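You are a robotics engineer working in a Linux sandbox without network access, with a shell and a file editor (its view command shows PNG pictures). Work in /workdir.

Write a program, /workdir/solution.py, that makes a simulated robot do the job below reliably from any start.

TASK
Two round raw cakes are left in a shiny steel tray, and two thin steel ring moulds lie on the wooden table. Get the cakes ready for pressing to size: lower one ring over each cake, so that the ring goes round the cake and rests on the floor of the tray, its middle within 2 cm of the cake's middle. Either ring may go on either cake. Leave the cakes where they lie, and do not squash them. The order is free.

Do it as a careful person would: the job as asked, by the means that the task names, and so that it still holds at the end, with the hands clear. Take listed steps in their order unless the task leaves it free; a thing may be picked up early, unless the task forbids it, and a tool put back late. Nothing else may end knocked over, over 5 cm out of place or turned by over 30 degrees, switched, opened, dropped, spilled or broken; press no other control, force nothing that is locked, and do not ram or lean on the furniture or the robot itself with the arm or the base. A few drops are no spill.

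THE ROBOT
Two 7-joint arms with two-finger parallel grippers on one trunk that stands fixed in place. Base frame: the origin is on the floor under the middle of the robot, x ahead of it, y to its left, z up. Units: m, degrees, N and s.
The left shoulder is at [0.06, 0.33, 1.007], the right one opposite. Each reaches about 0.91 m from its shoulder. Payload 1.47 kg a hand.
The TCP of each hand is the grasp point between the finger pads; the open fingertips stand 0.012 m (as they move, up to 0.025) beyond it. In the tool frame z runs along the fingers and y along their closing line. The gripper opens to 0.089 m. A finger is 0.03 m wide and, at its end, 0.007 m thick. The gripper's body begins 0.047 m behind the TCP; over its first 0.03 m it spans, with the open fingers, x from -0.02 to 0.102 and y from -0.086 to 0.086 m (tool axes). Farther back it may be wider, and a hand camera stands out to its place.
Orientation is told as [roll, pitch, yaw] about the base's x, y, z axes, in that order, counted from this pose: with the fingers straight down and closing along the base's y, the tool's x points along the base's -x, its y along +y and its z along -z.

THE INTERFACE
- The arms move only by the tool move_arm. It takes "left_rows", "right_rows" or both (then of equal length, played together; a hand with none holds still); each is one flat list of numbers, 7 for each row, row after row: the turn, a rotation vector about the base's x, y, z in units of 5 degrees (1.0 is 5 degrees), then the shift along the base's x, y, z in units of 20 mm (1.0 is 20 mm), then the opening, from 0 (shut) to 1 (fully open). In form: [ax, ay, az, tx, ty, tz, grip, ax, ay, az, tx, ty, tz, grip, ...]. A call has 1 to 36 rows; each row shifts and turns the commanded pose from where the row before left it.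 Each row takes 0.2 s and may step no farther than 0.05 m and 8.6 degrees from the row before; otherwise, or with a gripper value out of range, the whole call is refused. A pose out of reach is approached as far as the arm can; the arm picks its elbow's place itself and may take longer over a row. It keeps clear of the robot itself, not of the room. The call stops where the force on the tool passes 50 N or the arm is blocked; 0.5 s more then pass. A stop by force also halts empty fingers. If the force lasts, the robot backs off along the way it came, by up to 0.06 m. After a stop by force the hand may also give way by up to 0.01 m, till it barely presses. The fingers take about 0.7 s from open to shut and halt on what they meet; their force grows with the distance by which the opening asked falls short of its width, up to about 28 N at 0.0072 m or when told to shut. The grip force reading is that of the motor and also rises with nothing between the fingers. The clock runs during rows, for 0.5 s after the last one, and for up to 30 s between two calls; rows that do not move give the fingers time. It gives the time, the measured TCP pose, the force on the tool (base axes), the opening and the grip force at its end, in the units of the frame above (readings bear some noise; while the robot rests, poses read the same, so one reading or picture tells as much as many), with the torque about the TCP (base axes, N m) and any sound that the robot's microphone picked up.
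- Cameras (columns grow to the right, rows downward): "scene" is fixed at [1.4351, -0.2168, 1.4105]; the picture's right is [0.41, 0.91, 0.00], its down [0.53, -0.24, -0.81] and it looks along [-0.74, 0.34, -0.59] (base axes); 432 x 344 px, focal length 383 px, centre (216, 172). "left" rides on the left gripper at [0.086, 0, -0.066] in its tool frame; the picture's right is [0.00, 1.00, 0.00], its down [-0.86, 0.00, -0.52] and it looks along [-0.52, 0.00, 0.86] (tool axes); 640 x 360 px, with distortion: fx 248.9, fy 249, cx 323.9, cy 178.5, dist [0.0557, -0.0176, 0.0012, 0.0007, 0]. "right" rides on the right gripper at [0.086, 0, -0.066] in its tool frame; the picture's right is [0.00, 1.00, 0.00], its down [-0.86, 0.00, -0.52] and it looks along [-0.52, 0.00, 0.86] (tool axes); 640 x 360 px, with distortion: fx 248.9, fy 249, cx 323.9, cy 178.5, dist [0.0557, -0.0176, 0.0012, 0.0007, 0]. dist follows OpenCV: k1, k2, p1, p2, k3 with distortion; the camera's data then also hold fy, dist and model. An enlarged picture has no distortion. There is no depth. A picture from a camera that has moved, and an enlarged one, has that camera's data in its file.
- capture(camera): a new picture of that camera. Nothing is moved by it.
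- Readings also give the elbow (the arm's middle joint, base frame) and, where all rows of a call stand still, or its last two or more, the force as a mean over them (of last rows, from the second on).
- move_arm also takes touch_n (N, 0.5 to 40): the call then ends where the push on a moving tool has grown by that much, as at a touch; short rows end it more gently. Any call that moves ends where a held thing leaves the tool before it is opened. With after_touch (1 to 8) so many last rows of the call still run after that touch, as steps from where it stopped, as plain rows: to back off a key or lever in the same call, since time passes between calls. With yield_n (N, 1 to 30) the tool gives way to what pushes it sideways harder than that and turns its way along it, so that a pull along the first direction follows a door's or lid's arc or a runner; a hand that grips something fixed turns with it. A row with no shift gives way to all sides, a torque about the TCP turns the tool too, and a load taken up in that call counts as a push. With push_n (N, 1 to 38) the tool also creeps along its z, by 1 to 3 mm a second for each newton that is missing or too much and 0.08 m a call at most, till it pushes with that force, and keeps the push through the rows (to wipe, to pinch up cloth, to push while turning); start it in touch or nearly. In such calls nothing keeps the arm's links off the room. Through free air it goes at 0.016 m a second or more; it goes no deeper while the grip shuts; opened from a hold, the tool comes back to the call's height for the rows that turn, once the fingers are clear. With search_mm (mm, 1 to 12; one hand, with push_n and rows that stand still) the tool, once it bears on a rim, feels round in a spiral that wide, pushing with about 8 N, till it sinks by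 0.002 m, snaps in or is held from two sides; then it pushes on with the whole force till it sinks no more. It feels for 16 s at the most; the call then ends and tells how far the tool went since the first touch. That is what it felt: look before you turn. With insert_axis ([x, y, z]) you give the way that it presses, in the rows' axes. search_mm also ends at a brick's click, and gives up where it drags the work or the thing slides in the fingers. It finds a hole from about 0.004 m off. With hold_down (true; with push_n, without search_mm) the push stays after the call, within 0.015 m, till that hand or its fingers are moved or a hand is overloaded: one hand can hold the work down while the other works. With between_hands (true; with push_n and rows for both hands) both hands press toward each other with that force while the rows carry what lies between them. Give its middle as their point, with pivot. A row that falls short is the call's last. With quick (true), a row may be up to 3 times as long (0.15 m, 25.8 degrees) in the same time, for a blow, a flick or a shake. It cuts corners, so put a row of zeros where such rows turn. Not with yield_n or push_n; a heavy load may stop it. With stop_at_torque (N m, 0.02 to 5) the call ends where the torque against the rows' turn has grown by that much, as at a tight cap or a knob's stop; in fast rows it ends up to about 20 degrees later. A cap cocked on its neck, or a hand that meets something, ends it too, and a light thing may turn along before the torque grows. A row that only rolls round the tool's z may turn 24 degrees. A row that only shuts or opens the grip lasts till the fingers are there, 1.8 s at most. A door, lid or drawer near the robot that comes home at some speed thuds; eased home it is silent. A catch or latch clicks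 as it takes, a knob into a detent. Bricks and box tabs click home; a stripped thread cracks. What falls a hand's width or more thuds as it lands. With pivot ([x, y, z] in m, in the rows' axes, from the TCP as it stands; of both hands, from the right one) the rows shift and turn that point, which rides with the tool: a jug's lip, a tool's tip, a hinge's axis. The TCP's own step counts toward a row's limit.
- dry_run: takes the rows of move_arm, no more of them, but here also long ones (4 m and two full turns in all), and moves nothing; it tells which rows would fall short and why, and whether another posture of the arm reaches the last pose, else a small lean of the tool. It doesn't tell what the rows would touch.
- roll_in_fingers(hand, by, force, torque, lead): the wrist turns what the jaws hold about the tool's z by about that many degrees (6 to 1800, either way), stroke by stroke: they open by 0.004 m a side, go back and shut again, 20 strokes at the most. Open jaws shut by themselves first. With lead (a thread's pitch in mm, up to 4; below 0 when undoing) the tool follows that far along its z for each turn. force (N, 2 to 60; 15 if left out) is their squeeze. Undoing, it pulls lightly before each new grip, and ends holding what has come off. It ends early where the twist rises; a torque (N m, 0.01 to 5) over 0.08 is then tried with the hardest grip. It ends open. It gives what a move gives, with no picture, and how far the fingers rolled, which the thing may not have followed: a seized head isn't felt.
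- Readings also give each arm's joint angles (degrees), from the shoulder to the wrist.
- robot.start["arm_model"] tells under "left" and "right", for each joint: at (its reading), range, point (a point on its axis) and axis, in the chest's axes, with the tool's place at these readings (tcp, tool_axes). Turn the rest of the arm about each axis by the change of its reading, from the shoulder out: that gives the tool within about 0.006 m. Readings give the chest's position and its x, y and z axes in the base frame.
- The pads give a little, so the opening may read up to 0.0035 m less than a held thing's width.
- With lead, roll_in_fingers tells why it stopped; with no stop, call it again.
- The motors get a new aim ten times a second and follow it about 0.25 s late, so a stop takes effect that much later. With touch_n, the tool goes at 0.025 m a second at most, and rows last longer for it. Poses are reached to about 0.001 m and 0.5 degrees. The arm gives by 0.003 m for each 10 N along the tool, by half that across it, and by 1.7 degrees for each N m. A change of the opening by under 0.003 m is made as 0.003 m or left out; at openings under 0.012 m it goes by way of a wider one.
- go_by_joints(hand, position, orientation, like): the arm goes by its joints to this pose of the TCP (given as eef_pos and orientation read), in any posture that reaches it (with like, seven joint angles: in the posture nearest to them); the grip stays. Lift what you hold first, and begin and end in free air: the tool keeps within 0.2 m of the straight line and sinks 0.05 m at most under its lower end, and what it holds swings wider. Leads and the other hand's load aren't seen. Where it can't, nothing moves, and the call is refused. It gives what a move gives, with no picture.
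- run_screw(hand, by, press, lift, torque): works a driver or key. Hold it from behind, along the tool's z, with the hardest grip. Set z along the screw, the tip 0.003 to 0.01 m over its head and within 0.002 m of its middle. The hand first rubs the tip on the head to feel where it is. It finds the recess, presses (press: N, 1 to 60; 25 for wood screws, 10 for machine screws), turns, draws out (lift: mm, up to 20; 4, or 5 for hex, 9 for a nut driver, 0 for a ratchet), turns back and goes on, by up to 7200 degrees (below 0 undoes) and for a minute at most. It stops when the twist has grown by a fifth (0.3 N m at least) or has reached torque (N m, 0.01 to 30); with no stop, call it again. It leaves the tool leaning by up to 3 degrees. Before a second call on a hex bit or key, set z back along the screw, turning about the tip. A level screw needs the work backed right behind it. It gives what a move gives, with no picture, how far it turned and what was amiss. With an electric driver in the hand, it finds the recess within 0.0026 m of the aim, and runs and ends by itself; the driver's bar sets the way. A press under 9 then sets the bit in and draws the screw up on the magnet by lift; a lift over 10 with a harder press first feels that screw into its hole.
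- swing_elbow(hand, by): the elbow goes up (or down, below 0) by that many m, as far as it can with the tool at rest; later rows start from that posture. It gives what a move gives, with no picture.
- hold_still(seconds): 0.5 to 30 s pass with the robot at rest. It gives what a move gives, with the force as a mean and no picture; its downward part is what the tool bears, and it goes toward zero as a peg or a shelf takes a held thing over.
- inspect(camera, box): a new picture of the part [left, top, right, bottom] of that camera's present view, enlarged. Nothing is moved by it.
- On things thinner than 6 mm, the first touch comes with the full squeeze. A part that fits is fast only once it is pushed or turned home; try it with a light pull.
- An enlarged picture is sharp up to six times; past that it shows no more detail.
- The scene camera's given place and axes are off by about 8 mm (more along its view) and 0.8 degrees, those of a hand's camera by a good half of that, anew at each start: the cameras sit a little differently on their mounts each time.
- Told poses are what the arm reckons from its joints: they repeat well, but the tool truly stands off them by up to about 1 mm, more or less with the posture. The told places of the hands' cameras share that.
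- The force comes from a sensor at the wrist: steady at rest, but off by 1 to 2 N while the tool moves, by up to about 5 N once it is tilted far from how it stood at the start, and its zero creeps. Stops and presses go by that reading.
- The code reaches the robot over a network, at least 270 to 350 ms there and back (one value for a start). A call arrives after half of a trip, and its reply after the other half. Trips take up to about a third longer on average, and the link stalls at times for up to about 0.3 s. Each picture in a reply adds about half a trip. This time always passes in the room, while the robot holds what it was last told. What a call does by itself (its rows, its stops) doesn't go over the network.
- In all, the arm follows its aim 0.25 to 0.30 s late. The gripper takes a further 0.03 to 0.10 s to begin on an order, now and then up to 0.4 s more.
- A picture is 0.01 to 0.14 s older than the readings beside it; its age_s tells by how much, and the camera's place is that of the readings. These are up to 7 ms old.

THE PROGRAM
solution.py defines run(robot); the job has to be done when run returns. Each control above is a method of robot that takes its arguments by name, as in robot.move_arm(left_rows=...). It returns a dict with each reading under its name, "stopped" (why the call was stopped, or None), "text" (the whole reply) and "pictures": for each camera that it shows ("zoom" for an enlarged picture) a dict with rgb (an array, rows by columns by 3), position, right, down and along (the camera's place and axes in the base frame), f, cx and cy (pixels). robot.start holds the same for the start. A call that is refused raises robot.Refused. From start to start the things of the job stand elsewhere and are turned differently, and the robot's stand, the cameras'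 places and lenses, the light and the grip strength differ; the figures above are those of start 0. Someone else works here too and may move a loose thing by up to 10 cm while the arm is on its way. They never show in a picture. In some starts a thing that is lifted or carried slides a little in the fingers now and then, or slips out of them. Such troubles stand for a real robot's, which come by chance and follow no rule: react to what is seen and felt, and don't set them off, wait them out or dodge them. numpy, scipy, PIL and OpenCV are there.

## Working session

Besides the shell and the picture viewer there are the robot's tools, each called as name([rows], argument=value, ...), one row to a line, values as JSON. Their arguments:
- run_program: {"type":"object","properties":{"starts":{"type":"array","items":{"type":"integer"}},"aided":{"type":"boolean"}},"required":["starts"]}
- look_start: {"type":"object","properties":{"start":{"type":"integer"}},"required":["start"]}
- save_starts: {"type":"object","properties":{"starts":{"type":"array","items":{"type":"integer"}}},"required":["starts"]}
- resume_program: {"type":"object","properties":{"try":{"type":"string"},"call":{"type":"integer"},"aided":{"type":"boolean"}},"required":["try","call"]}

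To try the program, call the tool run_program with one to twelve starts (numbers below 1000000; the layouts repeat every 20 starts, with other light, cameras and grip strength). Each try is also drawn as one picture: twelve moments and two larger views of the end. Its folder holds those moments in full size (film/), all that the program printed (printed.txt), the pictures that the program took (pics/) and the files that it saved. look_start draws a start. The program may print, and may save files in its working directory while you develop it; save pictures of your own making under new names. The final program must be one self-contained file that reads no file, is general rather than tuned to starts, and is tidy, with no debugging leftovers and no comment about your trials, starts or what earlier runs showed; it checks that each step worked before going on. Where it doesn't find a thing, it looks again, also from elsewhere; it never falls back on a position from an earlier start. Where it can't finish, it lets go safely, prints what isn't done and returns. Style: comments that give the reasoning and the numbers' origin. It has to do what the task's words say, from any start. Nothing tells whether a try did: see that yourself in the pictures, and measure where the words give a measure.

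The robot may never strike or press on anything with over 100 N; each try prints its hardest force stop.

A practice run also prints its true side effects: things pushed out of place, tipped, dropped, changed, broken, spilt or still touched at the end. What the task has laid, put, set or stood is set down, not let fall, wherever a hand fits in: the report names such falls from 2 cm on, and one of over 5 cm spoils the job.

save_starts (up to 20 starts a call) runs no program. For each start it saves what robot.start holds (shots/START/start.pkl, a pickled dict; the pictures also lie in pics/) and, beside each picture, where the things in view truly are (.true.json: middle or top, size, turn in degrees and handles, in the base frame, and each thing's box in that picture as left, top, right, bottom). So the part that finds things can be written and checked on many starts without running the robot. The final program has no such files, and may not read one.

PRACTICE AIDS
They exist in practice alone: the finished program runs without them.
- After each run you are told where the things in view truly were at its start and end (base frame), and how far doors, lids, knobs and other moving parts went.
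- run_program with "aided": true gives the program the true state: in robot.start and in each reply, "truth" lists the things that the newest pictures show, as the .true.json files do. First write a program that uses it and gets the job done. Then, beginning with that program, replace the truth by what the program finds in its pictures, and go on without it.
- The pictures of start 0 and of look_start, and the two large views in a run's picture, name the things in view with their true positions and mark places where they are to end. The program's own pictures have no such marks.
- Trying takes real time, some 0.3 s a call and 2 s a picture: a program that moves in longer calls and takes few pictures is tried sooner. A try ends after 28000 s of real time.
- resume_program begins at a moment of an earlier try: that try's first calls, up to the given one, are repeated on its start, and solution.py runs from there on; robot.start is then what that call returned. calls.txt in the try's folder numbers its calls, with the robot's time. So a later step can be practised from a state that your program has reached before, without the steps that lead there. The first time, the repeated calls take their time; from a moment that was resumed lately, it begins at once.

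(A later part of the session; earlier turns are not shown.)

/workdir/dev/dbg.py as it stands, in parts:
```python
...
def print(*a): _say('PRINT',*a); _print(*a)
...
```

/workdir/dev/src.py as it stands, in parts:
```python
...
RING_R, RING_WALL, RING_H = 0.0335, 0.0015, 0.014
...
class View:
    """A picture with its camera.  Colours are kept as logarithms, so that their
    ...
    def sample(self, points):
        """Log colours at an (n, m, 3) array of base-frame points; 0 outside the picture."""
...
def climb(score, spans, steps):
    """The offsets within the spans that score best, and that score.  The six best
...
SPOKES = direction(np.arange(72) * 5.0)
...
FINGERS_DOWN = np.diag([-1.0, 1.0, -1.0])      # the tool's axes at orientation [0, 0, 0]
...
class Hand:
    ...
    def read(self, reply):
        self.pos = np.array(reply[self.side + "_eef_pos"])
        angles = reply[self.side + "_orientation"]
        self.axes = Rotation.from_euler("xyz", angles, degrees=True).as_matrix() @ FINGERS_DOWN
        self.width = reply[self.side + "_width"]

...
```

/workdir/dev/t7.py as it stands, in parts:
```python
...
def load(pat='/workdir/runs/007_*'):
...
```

```bash
cd /workdir && cat dev/dbg.py dev/exp2.py dev/summ.py dev/ik.py dev/t11.py dev/t7.py; ls runs | tail -30
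```

```text
# ---- DEV WRAPPER
import pickle, sys as _sys
_LOG=[]; _TXT=[]; _T={'truth':[]}
def _say(*a): _TXT.append(' '.join(str(x) for x in a))
def _tn(name,p):
    c=[t for t in _T['truth'] if t['name']==name]
    if not c or p is None: return None
    t=min(c,key=lambda t:np.linalg.norm(np.array(t['centre'])-p))
    T=np.array(t['centre'])+(0.007*UP if name=='ring mould' else 0)
    return np.round((p-T)*1000,1), t.get('tilt')
class _Proxy:
    def __init__(s,r): s._r=r; s.start=r.start; s.Refused=r.Refused
    def __getattr__(s,k):
        f=getattr(s._r,k)
        def g(**kw):
            who='<'.join(_sys._getframe(i).f_code.co_name for i in (2,3))
            try: l=f(**kw)
            except s._r.Refused as e: _say('REFUSED',k,e); raise
            h=kw.get('hand') or kw.get('camera') or ('left' if 'left_rows' in kw else 'right')
            if k=='capture':
                _T['truth']=l.get('truth',[])
                m=_T.get('last',s.start)
                _LOG.append(dict(tag=who,t=m['t'],pic=dict(l['pictures'][h]),truth=_T['truth'],pos=np.array(m[h+'_eef_pos']),ori=m[h+'_orientation'],w=m[h+'_width']))
                _say('  pic',len(_LOG)-1,who)
            else:
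                _T['last']=l
                _say('t',l['t'],who,l[h+'_eef_pos'],l[h+'_orientation'],'F',l[h+'_wrist_force'],'w',l[h+'_width'],'q',np.round(l[h+'_joint angles']).astype(int),(l['stopped'] or '')[:75])
            return l
        return g
def _wrap(cls,name,post):
    f=getattr(cls,name)
    def g(self,*a,**k):
        r=f(self,*a,**k); _say('   ',name,post(self,r,a)); return r
    setattr(cls,name,g)
_wrap(Job,'measure_ring',lambda s,r,a:(np.round(r,4),_tn('ring mould',r)))
_wrap(Job,'measure_held',lambda s,r,a:(np.round((r[0]-s.hand.pos)*1000,1),round(r[1],1),_tn('ring mould',r[0])))
_wrap(Job,'track_cake',lambda s,r,a:(np.round(r,4),_tn('raw cake',r)))
_wrap(Job,'calibrate',lambda s,r,a:(np.round(s.hand.mount*1000,1),round(s.table,4),_tn('ring mould',r)))
_wrap(Job,'grip_ring',lambda s,r,a:(np.round(s.hand.mount*1000,1),round(s.table,4)))
_wrap(Job,'survey',lambda s,r,a:(s.table,np.round(s.loose,3).tolist(),np.round(s.cakes,3).tolist()))
_flr=fit_leaning_ring
def fit_leaning_ring(*a):
    r=_flr(*a); c=[t for t in _T['truth'] if t['name']=='ring mould']
    _say('    leaning',None if r is None else (np.round(r[0],4),round(np.degrees(np.arccos(r[1][2]))),round(heading_of(r[1]))),[(t['centre'],t['tilt']) for t in c]); return r
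_run=run; _print=print
def print(*a): _say('PRINT',*a); _print(*a)
def run(robot):
    try: _run(_Proxy(robot))
    finally:
        open('log.txt','w').write('\n'.join(_TXT)+'\n')
        pickle.dump(_LOG,open('log.pkl','wb'))

# ---- EXPERIMENT: deliberate drops on the way, followed by the program's own recovery
_X={'rng':None,'n':0}
_set_ring=Job.set_ring
def _dropping(job, cake, in_tool, height, lean):
    hand=job.hand
    if _X['rng'] is None: _X['rng']=np.random.default_rng(int(hand.robot.start['pictures']['scene']['rgb'].astype(int).sum()))
    rng=_X['rng']; _X['n']+=1
    if _X['n'] not in (1,3): return _set_ring(job,cake,in_tool,height,lean)
    kind=rng.choice(['rim','rim','cake','cake','beyond','floor'])
    axes=job.clear_axes(hand,cake,lean,job.walls)
    goal=at_height(cake,height)-axes@in_tool; start=hand.aim[0]
    n=np.linalg.norm(goal-start); cosv=(goal-start)@direction(46.0)/n
    back={'rim':(0.139+rng.uniform(-0.045,0.025))/cosv,'cake':rng.uniform(0.0,0.055),'beyond':-0.012,'floor':rng.uniform(0.06,0.09)}[kind]
    moving = kind!='beyond' and rng.random()<0.5
    end=start+(goal-start)*(1-back/n); g0=RING_OPENING/FULL_OPENING
    if moving:
        d=(goal-start)/n; hand.go(end-0.06*d,axes,step=0.03)
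        row=lambda g:[0,0,0,*map(float,d*1.5),g]
        hand.read(hand.robot.move_arm(**{hand.side+'_rows':row(g0)*2+row(0.85)*(2 if back>0.05 else 1)}))
        hand.aim=hand.pos,hand.axes
    else:
        hand.go(end,axes,step=0.03)
        hand.read(hand.robot.move_arm(**{hand.side+'_rows':[0,0,0,0,0,0,0.82]*2}))
    hand.read(hand.robot.move_arm(**{hand.side+'_rows':[0,0,0,0,0,0,g0]*2}))
    raise Setback('TEST DROP %s %s %.3f'%(kind,moving,back))
Job.set_ring=_dropping
import sys,re,pickle,numpy as np
for d in sys.argv[1:]:
    L=open(d+'/log.txt').read().split('\n')
    out=[]; last=''
    err={'measure_ring':[], 'measure_held':[], 'track_cake':[]}; cal=False
    for l in L:
        s=l.strip()
        if s.startswith('t '): last=s
        if s.startswith('calibrate'):
            cal=True; v=re.findall(r'array\(\[([^\]]*)\]',s); out.append('cal['+re.sub(r'\s+','',v[0])+'] err['+re.sub(r'\s+','',v[-1])+']')
        if s.startswith('measure_held'):
            v=re.findall(r'array\(\[([^\]]*)\]',s); z=float(v[0].split(',')[2]); tip=re.search(r'\]\), (-?[\d.]+),',s).group(1)
            out.append('h%.0f/%.0f'%(-z,float(tip)))
        if s.startswith('grip_ring'): out.append('| GRIP')
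        k=s.split(' ')[0]
        if k in err and cal:
            v=re.findall(r'array\(\[([^\]]*)\]',s)
            if len(v)>1: err[k].append(np.abs([float(x) for x in v[-1].split(',')]))
        if s.startswith('PRINT') and 'Both' not in s: out.append('<<'+s[6:]+' @'+' '.join(last.split(' ')[1:2])+'>>')
        if s.startswith('REFUSED'): out.append(s[:100])
    print(d.split('/')[-1],' '.join(out),'| maxerr',{k[-4:]:np.max(v,axis=0).tolist() for k,v in err.items() if v})
import pickle,numpy as np
from src import *
from scipy.optimize import least_squares
s=pickle.load(open('../shots/0/start.pkl','rb')); m=s['arm_model']['right']; C=np.array([0,0,1.007])
def fk(q):
    R=np.eye(3); t=np.zeros(3); pts=[]
    for qi,a,p,ax in zip(q,m['at'],m['point'],m['axis']):
        pts.append(R@p+t+C)
        r=Rotation.from_rotvec(np.array(ax)*(qi-a),degrees=True).as_matrix(); t=R@(p-r@p)+t; R=R@r
    return R@m['tcp']+t+C,R@np.array(m['tool_axes']).T,pts
def swivel(q):
    _,_,P=fk(q); u=P[4]-P[0]; u/=np.linalg.norm(u); e=P[3]-P[0]; e-=u*(e@u); up=UP-u*u[2]; up/=np.linalg.norm(up)
    return np.degrees(np.arctan2(e@np.cross(u,up),e@up))
def ik(pos,axes,sw,q0):
    f=lambda q:np.r_[(fk(q)[0]-pos)*300,turn_between(fk(q)[1],axes),swivel(q)-sw]
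    r=least_squares(f,q0); return np.round(r.x).astype(int),round(r.cost,3),np.round(fk(r.x)[2][3],2)
if __name__=='__main__':
    S=np.array([0.06,-0.33,1.007])
    print('start swivel',swivel(m['at']))
    for sw in (30,45):
        for p in ([0.465,-0.1,1.1],[0.645,0,1.1],[0.45,-0.08,0.96],[0.35,0.016,0.86],[0.35,0.016,0.78],[0.42,-0.08,0.78],[0.6,-0.15,0.78],[0.67,0.16,0.79],[0.8,-0.05,0.79]):
            p=np.array(p); print(sw,p,*ik(p,leaning(heading_of(p-S),31),sw,[-50,35,70,120,-70,50,60]))
from t7 import load
from src import *
import time
from multiprocessing import Pool
def one(s):
    name,pics,c,tilt=s; V=[View(*p) for p in pics]; t=time.time()
    r=fit_leaning_ring([V[1],V[3]],c+[-0.023,-0.009,0],0.7615,[]); t=time.time()-t
    n=fit_leaning_ring([V[1],V[3]],c+[-0.023,-0.009,0],0.7615,[c+0.012*direction(a) for a in (0,90,180,270)])
    fl=[max([round(float(sc),2) for z in (0.76,0.763) for sc,p in spot_rings(v,z) if apart(p,c)<0.03],default=0) for v in V]
    return name,tilt,None if r is None else (np.round((r[0]-c)*1000),round(np.degrees(np.arccos(r[1][2]))),round(heading_of(r[1]))),n,'flat',fl,round(t,1)
if __name__=='__main__':
    for o in Pool(2).map(one,load()): print(*o)
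import pickle,glob,sys,re,time,numpy as np
sys.path.insert(0,'dev')
from src import *
from multiprocessing import Pool
def load(pat='/workdir/runs/007_*'):
    S=[]
    for d in sorted(glob.glob(pat)):
        L=pickle.load(open(d+'/log.pkl','rb')); txt=open(d+'/log.txt').read(); T=txt.split('\n')
        m=np.array([float(x) for x in re.findall(r'grip_ring \(array\(\[([^\]]*)\]',txt)[-1].split(',')])/1000
        def V(i):
            e=L[i]; axes=Rotation.from_euler('xyz',e['ori'],degrees=True).as_matrix()@FINGERS_DOWN
            return e['pic'],axes@m
        for k,l in enumerate(T):
            if l.startswith('DROP'):
                i=int([x for x in T[k:] if x.startswith('  pic')][0].split()[1])
                eye=L[i]['pic']['position']
                r=[t for t in L[i]['truth'] if t['name']=='ring mould']
                if not r: continue
                t=min(r,key=lambda t:apart(t['centre'],eye))
                if t['tilt']>3: S.append((d[-2:]+':%d'%i,[V(j) for j in range(i,i+4)],np.array(t['centre']),t['tilt']))
    return S

def pose(p,support):
    turn=Rotation.from_rotvec(p[:,2:]@np.eye(2,3),degrees=True).as_matrix().astype(np.float32)
    cos=turn[:,2,2]
    z=support+RING_R*np.sqrt(np.maximum(1-cos**2,0))+RING_H/2*np.abs(cos)
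    return np.column_stack([p[:,:2],z]),turn
def band(view,middle,turn,gap,every):
    spokes=SPOKES[::every]@turn.transpose(0,2,1); axis=turn[:,None,:,2]
    wall=middle[:,None]+(RING_R-RING_WALL/2)*spokes
    across=np.cross(wall-view.eye,np.cross(axis,spokes)); across/=np.linalg.norm(across,axis=-1,keepdims=True)
    half=(np.abs((across*axis).sum(-1))*RING_H+np.abs((across*spokes).sum(-1))*RING_WALL)[...,None]/2
    inner,outer=np.maximum(half-gap,0)*across,(half+gap)*across
    on=view.sample(np.hstack([wall+inner,wall-inner])); off=view.sample(np.hstack([wall+outer,wall-outer]))
    return on,off
W=np.array([[1/3,1/3,1/3],[2,-2,0],[-1,-1,2]],np.float32).T*[1,.7,.7]
def sc(on,off,mode):
    m=on.mean(axis=1,keepdims=True)
    g=lambda d:(d/(d+0.15)).mean(axis=1)
    f=lambda x:g(np.linalg.norm((x-m)@W,axis=-1))
    e=g(np.linalg.norm((on-off)@W,axis=-1))
    if mode==0: return f(off)-f(on)
    if mode==1: return e-f(on)
    if mode==2: return e-0.6*f(on)
def score(views,p,gap,every,mode):
    middle,turn=pose(p,0.7625)
    return np.mean([sc(*band(v,middle,turn,gap,every),mode) for v in views],axis=0)
def search(views,near,span,mode):
    xs=np.arange(-span,span+1e-6,0.004); xy=np.array(list(itertools.product(xs,xs)))+near[:2]
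    best=[]
    for th in (22,38,50,62):
        for az in range(0,360,20):
            p=np.column_stack([xy,np.tile(th*direction(az)[:2],(len(xy),1))])
            s=score(views,p,0.002,4,mode); k=s.argmax(); best.append((s[k],p[k]))
    best.sort(key=lambda b:-b[0]); P=np.array([b[1] for b in best[:20]])
    around=np.array(list(itertools.product((-1,0,1),repeat=4)))*[0.002,0.002,6,6]
    for scale,gap in ((1,.002),(1,.0015),(1,.0012),(.5,.001),(.5,.001),(.5,.001),(.25,.001),(.25,.001)):
        tries=P[:,None]+around*scale; s=score(views,tries.reshape(-1,4),gap,1,mode).reshape(len(P),-1)
        P=tries[np.arange(len(P)),s.argmax(axis=1)]
    s=s.max(axis=1); return P[s.argmax()],s.max()
def one(s):
    name,pics,c,tilt=s; V=[View(*p) for p in pics]; out=name+' tilt %d '%tilt
    for mode in (0,1,2):
        t=time.time(); p,v=search([V[0],V[3]],c+[0.013,-0.009,0],0.05,mode)
        out+='| %s th %.0f az %.0f s %.3f '%(np.round((p[:2]-c[:2])*1000).astype(int),np.hypot(*p[2:]),np.degrees(np.arctan2(p[3],p[2])),v)
    return out+' %.1fs'%(time.time()-t)
if __name__=='__main__':
    for o in Pool(2).map(one,load()): print(o)
004_start8
005_start2
005_start7
005_start8
006_start0
006_start1
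006_start10
006_start11
006_start12
006_start13
006_start14
006_start18
006_start3
006_start4
006_start6
006_start9
007_start20
007_start21
007_start22
007_start23
007_start25
007_start27
007_start29
007_start33
008_start20
008_start21
008_start22
008_start23
008_start25
008_start27
```

```bash
cd /workdir/dev && python ik.py; cd ..; grep -n "^t " runs/006_start0/log.txt | sed 's/F \[[^]]*\]//' | cut -c1-170 | head -60
```

```text
start swivel 33.248945103622184
30 [ 0.465 -0.1    1.1  ] [-101   34  140  130  -35   50   25] 0.0 [ 0.07 -0.47  1.27]
30 [0.645 0.    1.1  ] [-21  29  66  86 -37  53  21] 0.0 [ 0.23 -0.34  1.25]
30 [ 0.45 -0.08  0.96] [-88  32 121 144 -56  31  40] 0.0 [ 0.11 -0.46  1.27]
30 [0.35  0.016 0.86 ] [-50  30  92 147 -87  21  64] 0.0 [ 0.19 -0.41  1.26]
30 [0.35  0.016 0.78 ] [ -26   33   65  142 -116   20   89] 0.0 [ 0.24 -0.36  1.24]
30 [ 0.42 -0.08  0.78] [ -44   33   67  144 -117   20   90] 0.0 [ 0.22 -0.42  1.24]
30 [ 0.6  -0.15  0.78] [-34  41  49 120 -98  20  72] 0.0 [ 0.26 -0.42  1.2 ]
30 [0.67 0.16 0.79] [ 17  64  34  68 -53  29  28] 0.0 [ 0.32 -0.22  1.1 ]
30 [ 0.8  -0.05  0.79] [  0  66  33  64 -50  30  26] 0.0 [ 0.35 -0.3   1.09]
45 [ 0.465 -0.1    1.1  ] [-85  43 132 128 -48  58  35] 0.0 [ 0.11 -0.5   1.24]
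45 [0.645 0.    1.1  ] [-26  39  80  85 -52  60  27] 0.0 [ 0.25 -0.37  1.23]
45 [ 0.45 -0.08  0.96] [-77  44 114 143 -69  43  48] 0.0 [ 0.15 -0.5   1.23]
45 [0.35  0.016 0.86 ] [-49  44  94 147 -93  35  64] 0.0 [ 0.23 -0.45  1.22]
45 [0.35  0.016 0.78 ] [ -34   47   74  144 -115   33   80] 0.0 [ 0.27 -0.42  1.2 ]
45 [ 0.42 -0.08  0.78] [ -52   47   75  146 -116   33   81] 0.0 [ 0.24 -0.48  1.2 ]
45 [ 0.6  -0.15  0.78] [ -45   52   63  121 -103   32   69] 0.0 [ 0.27 -0.47  1.17]
45 [0.67 0.16 0.79] [ 10  70  49  66 -70  36  33] 0.0 [ 0.34 -0.24  1.07]
45 [ 0.8  -0.05  0.79] [ -6  72  48  63 -68  37  31] 0.0 [ 0.35 -0.32  1.07]
1:t 1.9 send<go [0.3898, 0.4204, 1.1168] [-0.2, -0.1, 0.1]  w 0.0888 q [  50  -41  -42  115  -26   97 -167] 
2:t 4.1 send<go [0.6031, -0.2613, 1.0992] [0.0, 0.0, 0.1]  w 0.0888 q [ -42   29   71   75  -28   94 -156] 
3:t 8.3 unfold<take_over [0.4656, -0.0993, 1.0988] [0.2, 30.9, -150.5]  w 0.0888 q [ 31 -25  -1 131  -1  43   1] 
4:t 9.5 send<go [0.4652, -0.1003, 1.0988] [-0.1, 31.3, -150.1]  w 0.0888 q [ 31 -25  -2 132  -1  42   0] 
6:t 13.9 send<go [0.6456, 0.0006, 1.1] [-0.1, 31.0, -150.5]  w 0.0888 q [30 16 -1 88  1 46  0] 
8:t 21.1 send<go [0.6436, 0.1308, 0.8785] [-0.3, 30.9, -141.7]  w 0.0888 q [36 41  2 86 -2 22  1] 
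10:t 23.6 send<go [0.7401, 0.0401, 0.8792] [-0.3, 30.9, -151.8]  w 0.0888 q [28 47  0 75  0 27  0] 
13:t 27.4 send<go [0.4375, -0.0674, 0.9583] [-0.1, 31.1, -145.1]  w 0.0888 q [ 30 -18   5 150   4  17  -4] 
15:t 30.8 send<go [0.5033, -0.0227, 0.86] [-0.1, 30.9, -145.2]  w 0.0888 q [ 30  10   4 139  -4   0   3] 
18:t 34.8 send<go [0.5029, -0.0223, 0.865] [-0.1, 31.0, -115.0]  w 0.0888 q [-22  17  55 134  20  11 -55] 
21:t 38.9 send<go [0.5199, -0.046, 0.859] [-23.1, 28.9, -157.0]  w 0.0888 q [-28  20  60 134  39   7 -41] 
24:t 43.2 send<go [0.503, -0.0222, 0.8639] [0.0, 31.0, -175.3]  w 0.0888 q [ 80  14 -44 133 -33  13  65] 
27:t 47.4 send<go [0.4872, 0.0013, 0.8594] [23.2, 29.0, -133.5]  w 0.0888 q [ 85  16 -47 132 -55  12  53] 
30:t 51.1 send<go [0.5028, -0.022, 0.8647] [0.1, 31.2, -145.4]  w 0.0888 q [ 34  10   0 139  -3   0   3] 
34:t 56.5 send<feel_toward [0.501, -0.0212, 0.8067] [0.2, 31.3, -145.4]  w 0.0888 q [ 37  19  -2 139  -4  -9   4] 
37:t 61.4 send<feel_toward [0.5008, -0.0213, 0.7783] [0.1, 31.2, -145.4]  w 0.0888 q [ 37  24  -3 138  -3 -14   4] stopped in row 16 (right hand): the force on the tool c
40:t 63.2 send<go [0.4999, -0.0201, 0.7861] [-0.4, 31.0, -145.1]  w 0.0888 q [ 35  23  -1 138  -4 -12   4] 
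41:t 65.2 send<set_opening [0.4999, -0.0204, 0.7858] [-0.4, 31.0, -145.2]  w 0.0672 q [ 35  23  -1 138  -5 -12   4] 
43:t 66.8 send<go [0.4995, -0.0206, 0.8439] [-0.1, 30.7, -145.0]  w 0.0672 q [ 33  13   1 139  -5  -2   4] 
46:t 70.6 send<go [0.6844, 0.1634, 0.8441] [-0.1, 31.0, -149.7]  w 0.0672 q [42 56 -4 66 -3 28 12] 
50:t 73.3 send<go [0.6711, 0.1585, 0.8231] [-0.1, 31.1, -149.7]  w 0.0672 q [42 54 -5 72 -4 23 14] 
54:t 81.8 send<feel_toward [0.6712, 0.1588, 0.7894] [-0.1, 31.0, -149.7]  w 0.0672 q [42 58 -5 71 -4 20 14] stopped in row 32 (right hand): the force on the tool changed 
57:t 84.2 send<set_opening [0.6712, 0.1588, 0.7894] [-0.1, 31.0, -149.7]  w 0.0888 q [42 58 -5 71 -4 20 14] 
58:t 86.0 send<go [0.6703, 0.1585, 0.86] [0.2, 30.9, -149.6]  w 0.0888 q [42 51 -4 72 -4 27 13] 
59:t 87.5 send<go [0.6394, 0.1346, 0.8798] [0.3, 31.2, -141.3]  w 0.0888 q [37 40  2 87 -4 22  3] 
62:t 91.4 send<go [0.5197, -0.1532, 0.9592] [0.2, 31.2, -158.8]  w 0.0888 q [ 26 -11  -6 144  -3  16   2] 
64:t 94.1 send<go [0.5944, -0.1235, 0.86] [0.2, 31.0, -158.8]  w 0.0888 q [ 25  15  -3 131   4   2  -3] 
67:t 98.2 send<feel_toward [0.594, -0.1224, 0.8085] [0.2, 31.1, -158.8]  w 0.0888 q [ 23  23  -1 131   5  -6  -4] 
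70:t 103.2 send<feel_toward [0.5943, -0.1225, 0.7786] [0.2, 31.0, -158.8]  w 0.0888 q [ 22  28   0 131   5 -10  -4] stopped in row 17 (right hand): the force on the tool 
73:t 105.1 send<go [0.5933, -0.1234, 0.7853] [-0.1, 30.8, -158.6]  w 0.0888 q [ 21  27   1 131   4  -8  -4] 
74:t 107.2 send<set_opening [0.5934, -0.1219, 0.7859] [-0.2, 30.8, -158.5]  w 0.0672 q [ 20  26   2 131   4  -8  -4] 
76:t 108.7 send<go [0.5934, -0.1222, 0.8439] [-0.2, 30.7, -158.5]  w 0.0672 q [ 22  18   0 131   4   0  -4] 
79:t 112.8 send<go [0.7835, 0.0644, 0.8433] [0.1, 30.7, -151.5]  w 0.0672 q [29 65 -1 49  1 36  0] 
83:t 115.4 send<go [0.7709, 0.0599, 0.8236] [-0.3, 31.2, -151.7]  w 0.0672 q [29 62 -1 58  1 29  0] 
87:t 124.0 send<feel_toward [0.7708, 0.0605, 0.7894] [-0.2, 31.2, -151.6]  w 0.0672 q [29 65 -1 57  1 26  0] stopped in row 32 (right hand): the force on the tool changed
90:t 126.4 send<set_opening [0.7708, 0.0605, 0.7894] [-0.3, 31.2, -151.7]  w 0.0888 q [29 65 -1 57  1 26  0] 
91:t 128.1 send<go [0.7707, 0.0601, 0.8605] [-0.3, 31.2, -151.7]  w 0.0888 q [29 58 -1 58  1 32  0] 
92:t 129.6 send<go [0.7358, 0.0414, 0.8796] [0.1, 30.9, -151.0]  w 0.0888 q [29 46  0 76  1 27 -1] 
95:t 132.4 send<go [0.6431, 0.1338, 0.8802] [0.3, 31.0, -141.4]  w 0.0888 q [38 41  1 86 -2 22  2] 
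98:t 135.2 send<go [0.7369, 0.0416, 0.8796] [0.1, 30.9, -151.2]  w 0.0888 q [29 47  0 76  0 27  0] 
102:t 138.7 send<go [0.7365, 0.0408, 1.0071] [0.1, 30.9, -151.2]  w 0.0888 q [29 40  0 66  0 44  0] 
```

```bash
cd /workdir && python - <<'E'
import pickle,numpy as np
s=pickle.load(open('shots/0/start.pkl','rb'))
for h in ('left','right'):
    m=s['arm_model'][h]; print(h,m['at'],m['range']); print(np.round(m['axis'],2).tolist())
E
ls shots; grep -n "PRINT" runs/008_start20/log.txt | cut -c1-150 | head -30; grep -n "PRINT" runs/008_start23/log.txt | cut -c1-150 | head -30
```

```text
left [57.97, -25.76, -31.47, 121.26, -13.27, 81.32, -148.77] [[-175.0, 175.0], [-116.0, 118.0], [-175.0, 175.0], [-3.0, 181.0], [-175.0, 175.0], [-95.0, 178.0], [-175.0, 175.0]]
[[0.0, 0.0, -1.0], [0.85, 0.53, 0.0], [0.23, -0.37, -0.9], [0.47, 0.85, -0.23], [-0.85, 0.51, 0.15], [0.52, 0.86, 0.0], [-0.0, 0.0, 1.0]]
right [-48.22, 31.32, 71.33, 93.15, -30.27, 77.67, -152.74] [[-175.0, 175.0], [-116.0, 118.0], [-175.0, 175.0], [-3.0, 181.0], [-175.0, 175.0], [-95.0, 178.0], [-175.0, 175.0]]
[[0.0, 0.0, 1.0], [0.75, 0.67, 0.0], [0.35, -0.39, 0.85], [-0.3, 0.82, 0.49], [0.87, 0.45, -0.21], [-0.46, 0.89, -0.0], [0.0, 0.0, -1.0]]
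0
1
10
11
12
13
14
15
16
17
18
19
2
3
4
5
6
7
8
9
49:PRINT Setback: TEST DROP beyond False -0.012.
87:PRINT Setback: the right arm falls short of [0.676 0.167 0.843].
115:PRINT Setback: TEST DROP cake True 0.026.
126:PRINT Setback: the right arm falls short of [0.641 0.134 0.86 ].
135:PRINT Setback: the right arm falls short of [0.641 0.134 0.86 ].
144:PRINT Setback: the right arm falls short of [0.641 0.134 0.86 ].
153:PRINT Setback: the right arm falls short of [0.641 0.134 0.86 ].
162:PRINT Setback: the right arm falls short of [0.583 0.193 0.86 ].
171:PRINT Setback: the right arm falls short of [0.641 0.134 0.86 ].
180:PRINT Setback: the right arm falls short of [0.583 0.194 0.86 ].
189:PRINT Setback: the right arm falls short of [0.641 0.134 0.86 ].
198:PRINT Setback: the right arm falls short of [0.641 0.134 0.86 ].
207:PRINT Setback: the right arm falls short of [0.581 0.191 0.86 ].
221:PRINT Setback: the right arm falls short of [0.687 0.171 0.88 ].
230:PRINT Setback: the right arm falls short of [0.583 0.194 0.86 ].
239:PRINT Setback: the right arm falls short of [0.641 0.134 0.86 ].
248:PRINT Setback: the right arm falls short of [0.641 0.134 0.86 ].
257:PRINT Setback: the right arm falls short of [0.579 0.189 0.86 ].
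266:PRINT Setback: the right arm falls short of [0.581 0.191 0.86 ].
275:PRINT Setback: the right arm falls short of [0.641 0.134 0.86 ].
284:PRINT Setback: the right arm falls short of [0.641 0.134 0.86 ].
293:PRINT Setback: the right arm falls short of [0.641 0.134 0.86 ].
302:PRINT Setback: the right arm falls short of [0.641 0.134 0.86 ].
311:PRINT Setback: the right arm falls short of [0.583 0.193 0.86 ].
315:PRINT Stopping: the right arm falls short of [0.572 0.13  1.007].
316:PRINT Not done: 0 of the 2 rings are set round a cake, and the result is unchecked.
49:PRINT Setback: TEST DROP rim False 0.111.
87:PRINT Setback: the right arm falls short of [0.651 0.057 0.844].
116:PRINT Setback: the right arm falls short of [0.652 0.06  0.845].
121:PRINT Setback: the ring slipped out of the fingers.
146:PRINT Setback: the right arm falls short of [0.651 0.056 0.844].
171:PRINT Setback: the ring has shifted in the fingers.
192:PRINT Setback: the ring slipped out of the fingers.
214:PRINT Setback: the ring has shifted in the fingers.
240:PRINT Setback: the right arm falls short of [0.651 0.057 0.844].
270:PRINT Setback: the right arm falls short of [0.651 0.056 0.844].
296:PRINT Setback: the ring has shifted in the fingers.
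322:PRINT Setback: the right arm falls short of [0.651 0.057 0.844].
351:PRINT Setback: the right arm falls short of [0.65  0.056 0.844].
381:PRINT Setback: the right arm falls short of [0.651 0.057 0.844].
409:PRINT Setback: the right arm falls short of [0.65  0.056 0.844].
438:PRINT Setback: the right arm falls short of [0.65  0.056 0.845].
464:PRINT Setback: the ring slipped out of the fingers.
477:PRINT Setback: something is in the fingers' way.
490:PRINT Setback: the fingertips did not come down beside the ring.
498:PRINT Setback: something is in the fingers' way.
511:PRINT Setback: the fingertips did not come down beside the ring.
524:PRINT Setback: the fingertips did not come down beside the ring.
537:PRINT Setback: the fingertips did not come down beside the ring.
550:PRINT Setback: the fingertips did not come down beside the ring.
563:PRINT Setback: the fingertips did not come down beside the ring.
568:PRINT Stopping: the right arm falls short of [0.544 0.035 1.007].
569:PRINT Not done: 0 of the 2 rings are set round a cake, and the result is unchecked.
```

```bash
cd /workdir && grep -n "leaning\|PRINT" runs/008_start2[1257]/log.txt | cut -c1-260; cat dev/pics.py; nproc
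```

```text
runs/008_start21/log.txt:36:PRINT Setback: the ring is no longer where it lay.
runs/008_start21/log.txt:40:PRINT Setback: the ring has been moved.
runs/008_start21/log.txt:58:PRINT Setback: the ring has shifted in the fingers.
runs/008_start21/log.txt:84:PRINT Setback: TEST DROP cake True 0.022.
runs/008_start21/log.txt:91:    leaning None [([0.466, -0.033, 0.767], 0), ([0.794, -0.069, 0.783], 22)]
runs/008_start21/log.txt:96:PRINT Setback: the ring has been moved.
runs/008_start21/log.txt:101:    leaning None [([0.466, -0.033, 0.767], 0), ([0.794, -0.069, 0.783], 22)]
runs/008_start21/log.txt:137:PRINT Setback: no hand can take a ring to a cake.
runs/008_start21/log.txt:142:    leaning None [([0.705, 0.051, 0.77], 0), ([0.794, -0.069, 0.783], 22)]
runs/008_start21/log.txt:147:    leaning None [([0.705, 0.051, 0.77], 0), ([0.794, -0.069, 0.783], 22)]
runs/008_start21/log.txt:152:    leaning None [([0.705, 0.051, 0.77], 0), ([0.794, -0.069, 0.783], 22)]
runs/008_start21/log.txt:166:PRINT Setback: no loose ring is found.
runs/008_start21/log.txt:171:    leaning (array([ 0.7926, -0.0714,  0.7806]), 21, -115) [([0.705, 0.051, 0.77], 0), ([0.794, -0.069, 0.783], 22)]
runs/008_start21/log.txt:202:PRINT Setback: TEST DROP cake True 0.044.
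runs/008_start21/log.txt:209:    leaning None [([0.705, 0.051, 0.77], 0), ([0.775, -0.046, 0.783], 23)]
runs/008_start21/log.txt:214:    leaning (array([ 0.9644, -0.209 ,  0.7915]), 48, 0) [([0.705, 0.051, 0.77], 0), ([0.775, -0.046, 0.783], 23)]
runs/008_start21/log.txt:215:PRINT Setback: the fallen ring is out of reach.
runs/008_start21/log.txt:220:    leaning None [([0.705, 0.051, 0.77], 0), ([0.775, -0.046, 0.783], 23)]
runs/008_start21/log.txt:225:    leaning (array([ 0.9704, -0.2025,  0.7931]), 54, -31) [([0.705, 0.051, 0.77], 0), ([0.775, -0.046, 0.783], 23)]
runs/008_start21/log.txt:226:PRINT Setback: the fallen ring is out of reach.
runs/008_start21/log.txt:231:    leaning (array([ 0.8873, -0.0834,  0.7951]), 64, -42) [([0.705, 0.051, 0.77], 0), ([0.775, -0.046, 0.783], 23)]
runs/008_start21/log.txt:232:PRINT Setback: the fallen ring is out of reach.
runs/008_start21/log.txt:237:    leaning (array([ 0.8875, -0.0837,  0.7951]), 64, -42) [([0.705, 0.051, 0.77], 0), ([0.775, -0.046, 0.783], 23)]
runs/008_start21/log.txt:238:PRINT Setback: the fallen ring is out of reach.
runs/008_start21/log.txt:243:    leaning None [([0.705, 0.051, 0.77], 0), ([0.775, -0.046, 0.783], 23)]
runs/008_start21/log.txt:248:    leaning (array([ 0.9676, -0.18  ,  0.7959]), 72, -49) [([0.705, 0.051, 0.77], 0), ([0.775, -0.046, 0.783], 23)]
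runs/008_start21/log.txt:249:PRINT Setback: the fallen ring is out of reach.
runs/008_start21/log.txt:254:    leaning None [([0.705, 0.051, 0.77], 0), ([0.775, -0.046, 0.783], 23)]
runs/008_start21/log.txt:259:    leaning None [([0.705, 0.051, 0.77], 0), ([0.775, -0.046, 0.783], 23)]
runs/008_start21/log.txt:264:    leaning None [([0.705, 0.051, 0.77], 0), ([0.775, -0.046, 0.783], 23)]
runs/008_start21/log.txt:281:PRINT Setback: the fingertips did not come down beside the ring.
runs/008_start21/log.txt:300:PRINT Setback: the ring has shifted in the fingers.
runs/008_start21/log.txt:308:    leaning None [([0.705, 0.051, 0.77], 0), ([0.776, -0.047, 0.783], 22)]
runs/008_start21/log.txt:313:    leaning (array([ 0.9583, -0.1835,  0.7958]), 70, -45) [([0.705, 0.051, 0.77], 0), ([0.776, -0.047, 0.783], 22)]
runs/008_start21/log.txt:314:PRINT Setback: the fallen ring is out of reach.
runs/008_start21/log.txt:319:    leaning None [([0.705, 0.051, 0.77], 0), ([0.776, -0.047, 0.783], 22)]
runs/008_start21/log.txt:324:    leaning None [([0.705, 0.051, 0.77], 0), ([0.776, -0.047, 0.783], 22)]
runs/008_start21/log.txt:329:    leaning (array([ 0.7752, -0.048 ,  0.7795]), 19, -177) [([0.705, 0.051, 0.77], 0), ([0.776, -0.047, 0.783], 22)]
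runs/008_start21/log.txt:376:PRINT Both rings lie round their cakes, 1 and 3 mm off the middle.
runs/008_start22/log.txt:36:PRINT Setback: the ring is no longer where it lay.
runs/008_start22/log.txt:40:PRINT Setback: the ring has been moved.
runs/008_start22/log.txt:61:PRINT Setback: TEST DROP rim False 0.111.
runs/008_start22/log.txt:68:    leaning (array([0.6068, 0.007 , 0.7889]), 43, 46) [([0.608, 0.006, 0.791], 43), ([0.657, -0.227, 0.767], 0)]
runs/008_start22/log.txt:130:PRINT Setback: the ring slipped out of the fingers.
runs/008_start22/log.txt:171:PRINT Both rings lie round their cakes, 0 and 1 mm off the middle.
runs/008_start25/log.txt:49:PRINT Setback: TEST DROP rim True 0.171.
runs/008_start25/log.txt:56:    leaning (array([ 0.5993, -0.1337,  0.7936]), 56, -135) [([0.417, -0.084, 0.767], 0), ([0.598, -0.133, 0.791], 55)]
runs/008_start25/log.txt:74:PRINT Setback: the ring is no longer where it lay.
runs/008_start25/log.txt:78:PRINT Setback: the ring has been moved.
runs/008_start25/log.txt:129:PRINT Setback: the ring has shifted in the fingers.
runs/008_start25/log.txt:155:PRINT Setback: TEST DROP cake False 0.031.
runs/008_start25/log.txt:162:    leaning (array([0.6425, 0.0057, 0.7833]), 27, -152) [([0.64, 0.007, 0.784], 25), ([0.772, -0.08, 0.77], 0)]
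runs/008_start25/log.txt:209:PRINT Both rings lie round their cakes, 0 and 0 mm off the middle.
runs/008_start27/log.txt:49:PRINT Setback: TEST DROP beyond False -0.012.
runs/008_start27/log.txt:56:    leaning (array([ 0.7134, -0.0024,  0.7794]), 19, 29) [([0.348, 0.016, 0.767], 0), ([0.713, -0.002, 0.782], 20)]
runs/008_start27/log.txt:74:PRINT Setback: the ring is no longer where it lay.
runs/008_start27/log.txt:78:PRINT Setback: the ring has been moved.
runs/008_start27/log.txt:132:PRINT Setback: TEST DROP floor False 0.082.
runs/008_start27/log.txt:173:PRINT Both rings lie round their cakes, 1 and 0 mm off the middle.
import pickle,sys,numpy as np,cv2
out,d,cols,sc=sys.argv[1],sys.argv[2],int(sys.argv[3]),float(sys.argv[4]); crop=eval(sys.argv[5])
L=pickle.load(open(d+'/log.pkl','rb')); ims=[]
for i in map(int,sys.argv[6:]):
    e=L[i]; im=e['pic']['rgb'][:,:,::-1]
    if crop: im=im[crop[1]:crop[3],crop[0]:crop[2]]
    im=cv2.resize(im,None,fx=sc,fy=sc,interpolation=cv2.INTER_AREA if sc<1 else cv2.INTER_CUBIC)
    cv2.putText(im,str(i),(3,14),0,0.5,(255,0,255),1); ims.append(im)
    print(i,e['t'],e['pos'],e['w'],e['pic'].get('age_s'),[(t['centre'],t.get('tilt')) for t in e['truth'] if t['name']=='ring mould'])
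while len(ims)%cols: ims.append(ims[0]*0)
cv2.imwrite(out,np.vstack([np.hstack(ims[i:i+cols]) for i in range(0,len(ims),cols)]))
2
```

```bash
cd /workdir && grep -B5 "leaning" runs/008_start21/log.txt | grep "pic\|leaning" | cut -c1-60 | tr '\n' ' ' | sed 's/look<look_from_over//g; s/  */ /g' | cut -c1-1200; python dev/pics.py dev/o.png runs/008_start21 2 0.9 None 24 25 60 61 | cut -c1-150
```

```text
 pic 24 pic 25 leaning None [([0.466, -0.033, 0.767], 0), ([0.794, -0.0 pic 28 pic 29 leaning None [([0.466, -0.033, 0.767], 0), ([0.794, -0.0 pic 40 pic 41 leaning None [([0.705, 0.051, 0.77], 0), ([0.794, -0.069 pic 42 pic 43 leaning None [([0.705, 0.051, 0.77], 0), ([0.794, -0.069 pic 44 pic 45 leaning None [([0.705, 0.051, 0.77], 0), ([0.794, -0.069 pic 52 pic 53 leaning (array([ 0.7926, -0.0714, 0.7806]), 21, -115) [ pic 60 pic 61 leaning None [([0.705, 0.051, 0.77], 0), ([0.775, -0.046 pic 62 pic 63 leaning (array([ 0.9644, -0.209 , 0.7915]), 48, 0) [([0 pic 64 pic 65 leaning None [([0.705, 0.051, 0.77], 0), ([0.775, -0.046 pic 66 pic 67 leaning (array([ 0.9704, -0.2025, 0.7931]), 54, -31) [( pic 68 pic 69 leaning (array([ 0.8873, -0.0834, 0.7951]), 64, -42) [( pic 70 pic 71 leaning (array([ 0.8875, -0.0837, 0.7951]), 64, -42) [( pic 72 pic 73 leaning None [([0.705, 0.051, 0.77], 0), ([0.775, -0.046 pic 74 pic 75 leaning (array([ 0.9676, -0.18 , 0.7959]), 72, -49) [( pic 76 pic 77 leaning None [([0.705, 0.051, 0.77], 0), ([0.775, -0.046 pic 78 pic 79 leaning None [([0.705, 0.051, 0.77], 0), ([0.775, -0.046 pic 80 pic 81 leaning None [([0.705, 0.051, 0.77], 0), ([0.775, -0.046
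24 124.8 [ 0.7679 -0.0604  0.8794] 0.0888 0.049 [([0.466, -0.033, 0.767], 0), ([0.794, -0.069, 0.783], 22)]
25 127.2 [ 0.7128 -0.082   0.8793] 0.0888 0.048 [([0.466, -0.033, 0.767], 0), ([0.794, -0.069, 0.783], 22)]
60 307.1 [ 0.7659 -0.0691  0.8796] 0.0888 0.041 [([0.705, 0.051, 0.77], 0), ([0.775, -0.046, 0.783], 23)]
61 309.4 [ 0.8128 -0.105   0.8794] 0.0888 0.022 [([0.705, 0.051, 0.77], 0), ([0.775, -0.046, 0.783], 23)]
```

View /workdir/dev/o.png

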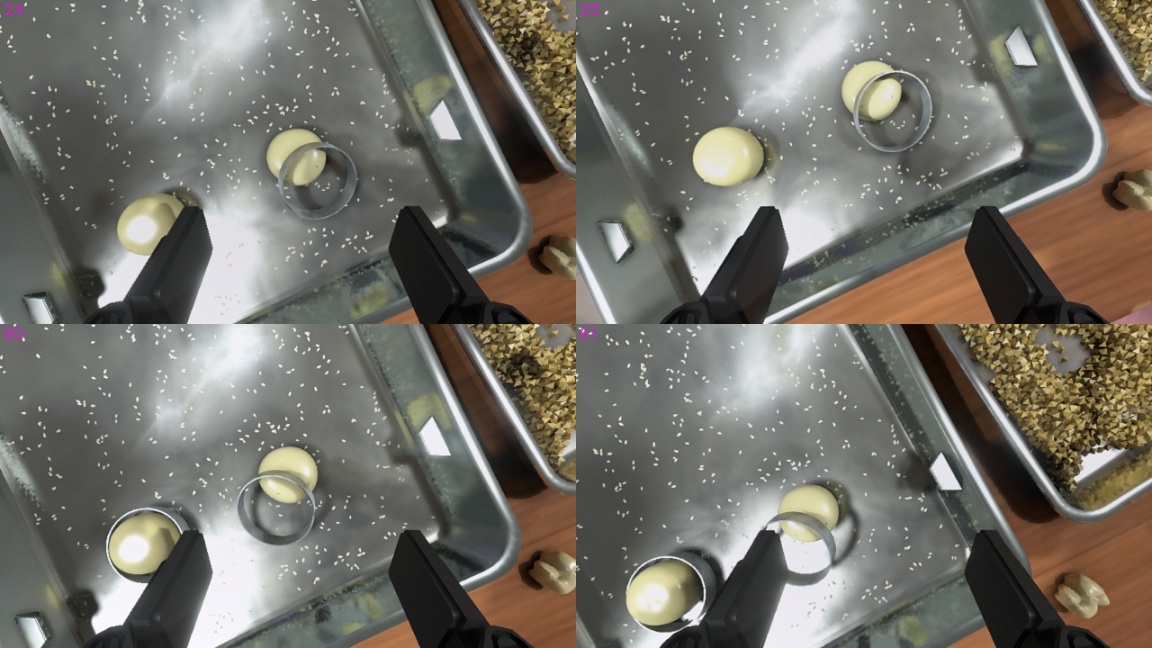

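```bash
cd /workdir/dev && cat > t12.py <<'E'
import pickle,glob,re,numpy as np
from src import *
from t7 import load
def pairs():
    S=[]
    for name,pics,c,tilt in load():
        S.append(dict(name='7_'+name,pics=[pics[1],pics[3]],c=c,tilt=tilt,near=c+[-0.023,-0.009,0],flat=[],cakes=None))
    for d in sorted(glob.glob('/workdir/runs/008_*')):
        L=pickle.load(open(d+'/log.pkl','rb')); T=open(d+'/log.txt').read().split('\n'); m=np.zeros(3); idx=[]
        for l in T:
            g=re.findall(r'grip_ring \(array\(\[([^\]]*)\]',l)
            if g: m=np.array([float(x) for x in g[0].split(',')])/1000
            if l.startswith('  pic'): idx.append(int(l.split()[1]))
            if 'leaning' in l:
                P=[]
                for i in idx[-2:]:
                    e=L[i]; axes=Rotation.from_euler('xyz',e['ori'],degrees=True).as_matrix()@FINGERS_DOWN
                    P.append((e['pic'],axes@m))
                e0,e1=(np.array(p[0]['position']) for p in P)
                near=(2*e0+e1)/3
                rings=[t for t in L[idx[-1]]['truth'] if t['name']=='ring mould']
                t=[r for r in rings if r['tilt']>3][0]
                S.append(dict(name='8_%s:%d'%(d[-2:],idx[-2]),pics=P,c=np.array(t['centre']),tilt=t['tilt'],near=near,flat=[np.array(r['centre']) for r in rings if r['tilt']<=3],cakes=[np.array(r['centre']) for r in L[idx[-1]]['truth'] if r['name']=='raw cake']))
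    return S
if __name__=='__main__':
    S=pairs(); pickle.dump(S,open('lean.pkl','wb'))
    for s in S: print(s['name'],s['tilt'],np.round((s['c']-s['near'])[:2]*1000))
    L=pickle.load(open('/workdir/runs/008_start21/log.pkl','rb')); print([t for t in L[24]['truth'] if t['name']=='ring mould'])
E
python t12.py
```

```text
7_20:14 54 [23.  9.]
7_20:23 22 [23.  9.]
7_21:14 55 [23.  9.]
7_21:23 45 [23.  9.]
7_22:14 44 [23.  9.]
7_23:23 59 [23.  9.]
7_25:14 60 [23.  9.]
7_25:23 23 [23.  9.]
7_27:14 40 [23.  9.]
7_27:23 47 [23.  9.]
7_29:23 21 [23.  9.]
8_20:14 17 [24. 16.]
8_20:28 25 [23. 19.]
8_20:30 25 [23. 18.]
8_20:32 25 [23. 19.]
8_20:34 25 [22. 19.]
8_20:36 25 [22. 19.]
8_20:38 25 [22. 19.]
8_20:40 25 [23. 19.]
8_20:42 25 [23. 20.]
8_20:44 25 [23. 19.]
8_20:46 25 [23. 19.]
8_20:48 25 [23. 19.]
8_20:50 25 [102.  81.]
8_20:52 25 [24. 19.]
8_20:54 25 [24. 18.]
8_20:56 25 [23. 19.]
8_20:58 25 [23. 18.]
8_20:60 25 [23. 19.]
8_20:62 25 [22. 19.]
8_20:64 25 [23. 19.]
8_20:66 25 [23. 19.]
8_20:68 25 [23. 18.]
8_20:70 25 [24. 19.]
8_21:24 22 [  7. -15.]
8_21:28 22 [  6. -15.]
8_21:40 22 [-17.   4.]
8_21:42 22 [ -1. 102.]
8_21:44 22 [-33. -95.]
8_21:52 22 [-46.  -6.]
8_21:60 23 [-44.  22.]
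8_21:62 23 [-115.   86.]
8_21:64 23 [-44.  22.]
8_21:66 23 [-115.   87.]
8_21:68 23 [-44.  22.]
8_21:70 23 [-44.  23.]
8_21:72 23 [-43.  22.]
8_21:74 23 [-115.   86.]
8_21:76 23 [-44.  24.]
8_21:78 23 [-115.   87.]
8_21:80 23 [ 33. -40.]
8_21:93 22 [-24.  19.]
8_21:95 22 [-102.   80.]
8_21:97 22 [-24.  19.]
8_21:99 22 [-102.   81.]
8_21:101 22 [ 54. -42.]
8_22:18 43 [28. 18.]
8_23:14 46 [30. 17.]
8_25:14 55 [  2. -41.]
8_25:41 25 [21. 13.]
8_27:14 20 [27. 13.]
[{'name': 'ring mould', 'centre': [0.466, -0.033, 0.767], 'size': [0.067, 0.067, 0.014], 'yaw': 107.0, 'tilt': 0, 'foot_top_z': [0.76, 0.774]}, {'name': 'ring mould', 'centre': [0.794, -0.069, 0.783], 'size': [0.067, 0.067, 0.014], 'yaw': -93.0, 'tilt': 22, 'foot_top_z': [0.759, 0.806]}]
```

```bash
cd /workdir/dev && cat > t13.py <<'E'
import pickle,time,sys
from src import *
from multiprocessing import Pool
channels = np.array([[0.33, 0.33, 0.33], [1.4, -1.4, 0], [-0.7, -0.7, 1.4]], np.float32).T
def contrast(difference):
    size = np.linalg.norm(difference @ channels, axis=-1)
    return (size / (size + 0.15)).mean(axis=1)
def pose(g,support=0.7615):
    turn = Rotation.from_rotvec(g[:, 2:] @ np.eye(2, 3), degrees=True).as_matrix()
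    tilt = np.radians(np.hypot(g[:, 2], g[:, 3]))
    z = support + RING_R * np.sin(tilt) + RING_H / 2 * np.cos(tilt)
    return np.column_stack([g[:, :2], z]), turn, np.degrees(tilt)
def terms(views,g,spokes,gap):
    middle, turn, tilt = pose(g)
    spokes, axis = spokes @ turn.transpose(0, 2, 1), turn[:, None, :, 2]
    wall = middle[:, None] + (RING_R - RING_WALL / 2) * spokes
    out=[]
    for view in views:
        across = np.cross(wall - view.eye, np.cross(axis, spokes))
        across /= np.linalg.norm(across, axis=-1, keepdims=True)
        half = sum(size / 2 * np.abs((across * way).sum(axis=-1, keepdims=True)) for size, way in ((RING_H, axis), (RING_WALL, spokes)))
        on, off = (view.sample(np.hstack([wall + d * across, wall - d * across])) for d in (np.maximum(half - gap, 0), half + gap))
        colour = on.mean(axis=1, keepdims=True)
        rim=wall+RING_H/2*axis
        a,b,c=(view.sample(rim+d*across)[...,2] for d in (0,-0.001-gap,0.001+gap))
        line=np.maximum(a-np.maximum(b,c),0)
        out.append([contrast(on-off),contrast(on-colour),(line/(line+0.05)).mean(axis=1)])
    return np.array(out)
def one(s):
    V=[View(*p) for p in s['pics']]; c=s['c']
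    def sc(g):
        t=terms(V,g+[c[0],c[1],0,0],SPOKES,0.001).mean(axis=0); ok=np.abs(np.hypot(g[:,2],g[:,3])-s['tilt'])<8
        return np.where(ok,t[0]-t[1]+0.5*t[2],-1)
    b,v=climb(sc,(0.002,0.002,60,60),(0.001,0.001,5,5)); g=(b+[c[0],c[1],0,0])[None]
    t=terms(V,g,SPOKES,0.001)[:,:,0]; t2=terms(V,g,SPOKES[::4],0.002)[:,:,0]
    return s['name'],s['tilt'],np.round(b*[1000,1000,1,1]).astype(int),'band',np.round(t[:,0]-t[:,1],2),'coarse',np.round(t2[:,0]-t2[:,1],2),'line',np.round(t[:,2],2),np.round(t2[:,2],2)
def keep(s): return not (s['name'].startswith('8_20') and int(s['name'][5:])>28) and s['name'] not in ('8_21:28','8_21:64','8_21:66','8_21:70','8_21:72','8_21:76','8_21:78','8_21:97','8_21:99')
if __name__=='__main__':
    S=[s for s in pickle.load(open('lean.pkl','rb')) if keep(s) and np.abs(s['c']-s['near'])[:2].max()<0.08]
    for o in Pool(2).map(one,S): print(*o)
E
OMP_NUM_THREADS=1 python t13.py
```

```text
7_20:14 54 [  0   0 -38  38] band [0.31 0.05] coarse [0.33 0.15] line [0.05 0.08] [0.04 0.06]
7_20:23 22 [  0   0  14 -20] band [0.08 0.14] coarse [0.15 0.18] line [0.34 0.43] [0.44 0.51]
7_21:14 55 [  0  -2  41 -39] band [0.33 0.31] coarse [0.36 0.41] line [0.05 0.17] [0.04 0.26]
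7_21:23 45 [  0  -1 -31  31] band [0.3  0.24] coarse [0.31 0.36] line [0.18 0.12] [0.18 0.17]
7_22:14 44 [ -2   0 -32  31] band [0.22 0.12] coarse [0.26 0.17] line [0.08 0.07] [0.16 0.1 ]
7_23:23 59 [ -2   1  42 -42] band [0.25 0.32] coarse [0.3  0.37] line [0.14 0.15] [0.13 0.21]
7_25:14 60 [  1  -2  43 -42] band [0.15 0.24] coarse [0.21 0.3 ] line [0.12 0.17] [0.12 0.21]
7_25:23 23 [  1  -1   9 -24] band [0.03 0.15] coarse [0.14 0.21] line [0.26 0.42] [0.32 0.47]
7_27:14 40 [  0  -1 -29  26] band [0.25 0.2 ] coarse [0.3 0.3] line [0.27 0.17] [0.35 0.21]
7_27:23 47 [ -1   0 -33  32] band [0.2  0.09] coarse [0.26 0.13] line [0.1 0.2] [0.15 0.26]
7_29:23 21 [  0   1   9 -19] band [0.01 0.12] coarse [0.08 0.22] line [0.44 0.56] [0.45 0.58]
8_20:14 17 [  0  -1 -12   9] band [0.1  0.05] coarse [0.2  0.16] line [0.45 0.17] [0.42 0.19]
8_20:28 25 [  0   0  19 -21] band [0.05 0.17] coarse [0.14 0.28] line [0.23 0.19] [0.32 0.16]
8_21:24 22 [  0  -2  18 -12] band [0.03 0.09] coarse [0.05 0.11] line [0.44 0.64] [0.54 0.68]
8_21:40 22 [ 0 -2 20 -9] band [-0.    0.21] coarse [0.02 0.18] line [0.38 0.22] [0.45 0.19]
8_21:52 22 [-1 -2 21 -9] band [0.07 0.13] coarse [0.13 0.21] line [0.27 0.03] [0.32 0.06]
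8_21:60 23 [  0  -1  -3 -21] band [ 0.06 -0.04] coarse [0.15 0.03] line [0.33 0.04] [0.35 0.  ]
8_21:68 23 [  0  -1  -3 -21] band [ 0.07 -0.03] coarse [0.16 0.02] line [0.35 0.05] [0.38 0.01]
8_21:80 23 [  0  -2  -2 -24] band [ 0.11 -0.02] coarse [0.1  0.04] line [0.24 0.72] [0.25 0.75]
8_21:93 22 [  0  -2   1 -23] band [-0.03 -0.02] coarse [0.02 0.08] line [0.62 0.25] [0.61 0.23]
8_21:101 22 [ -1  -1   1 -19] band [0.19 0.07] coarse [0.16 0.13] line [0.36 0.5 ] [0.41 0.5 ]
8_22:18 43 [ -1   1 -31  29] band [0.24 0.15] coarse [0.3  0.23] line [0.11 0.13] [0.17 0.2 ]
8_23:14 46 [ -1   2 -32  32] band [0.35 0.24] coarse [0.37 0.3 ] line [0.12 0.16] [0.11 0.11]
8_25:14 55 [  2  -1  39 -39] band [0.07 0.23] coarse [0.14 0.31] line [0.27 0.14] [0.26 0.2 ]
8_25:41 25 [  2   0  13 -26] band [-0.08  0.14] coarse [-0.01  0.23] line [0.37 0.51] [0.44 0.54]
8_27:14 20 [ 0  0 -8 18] band [0.13 0.21] coarse [0.2  0.25] line [0.36 0.08] [0.35 0.14]
```

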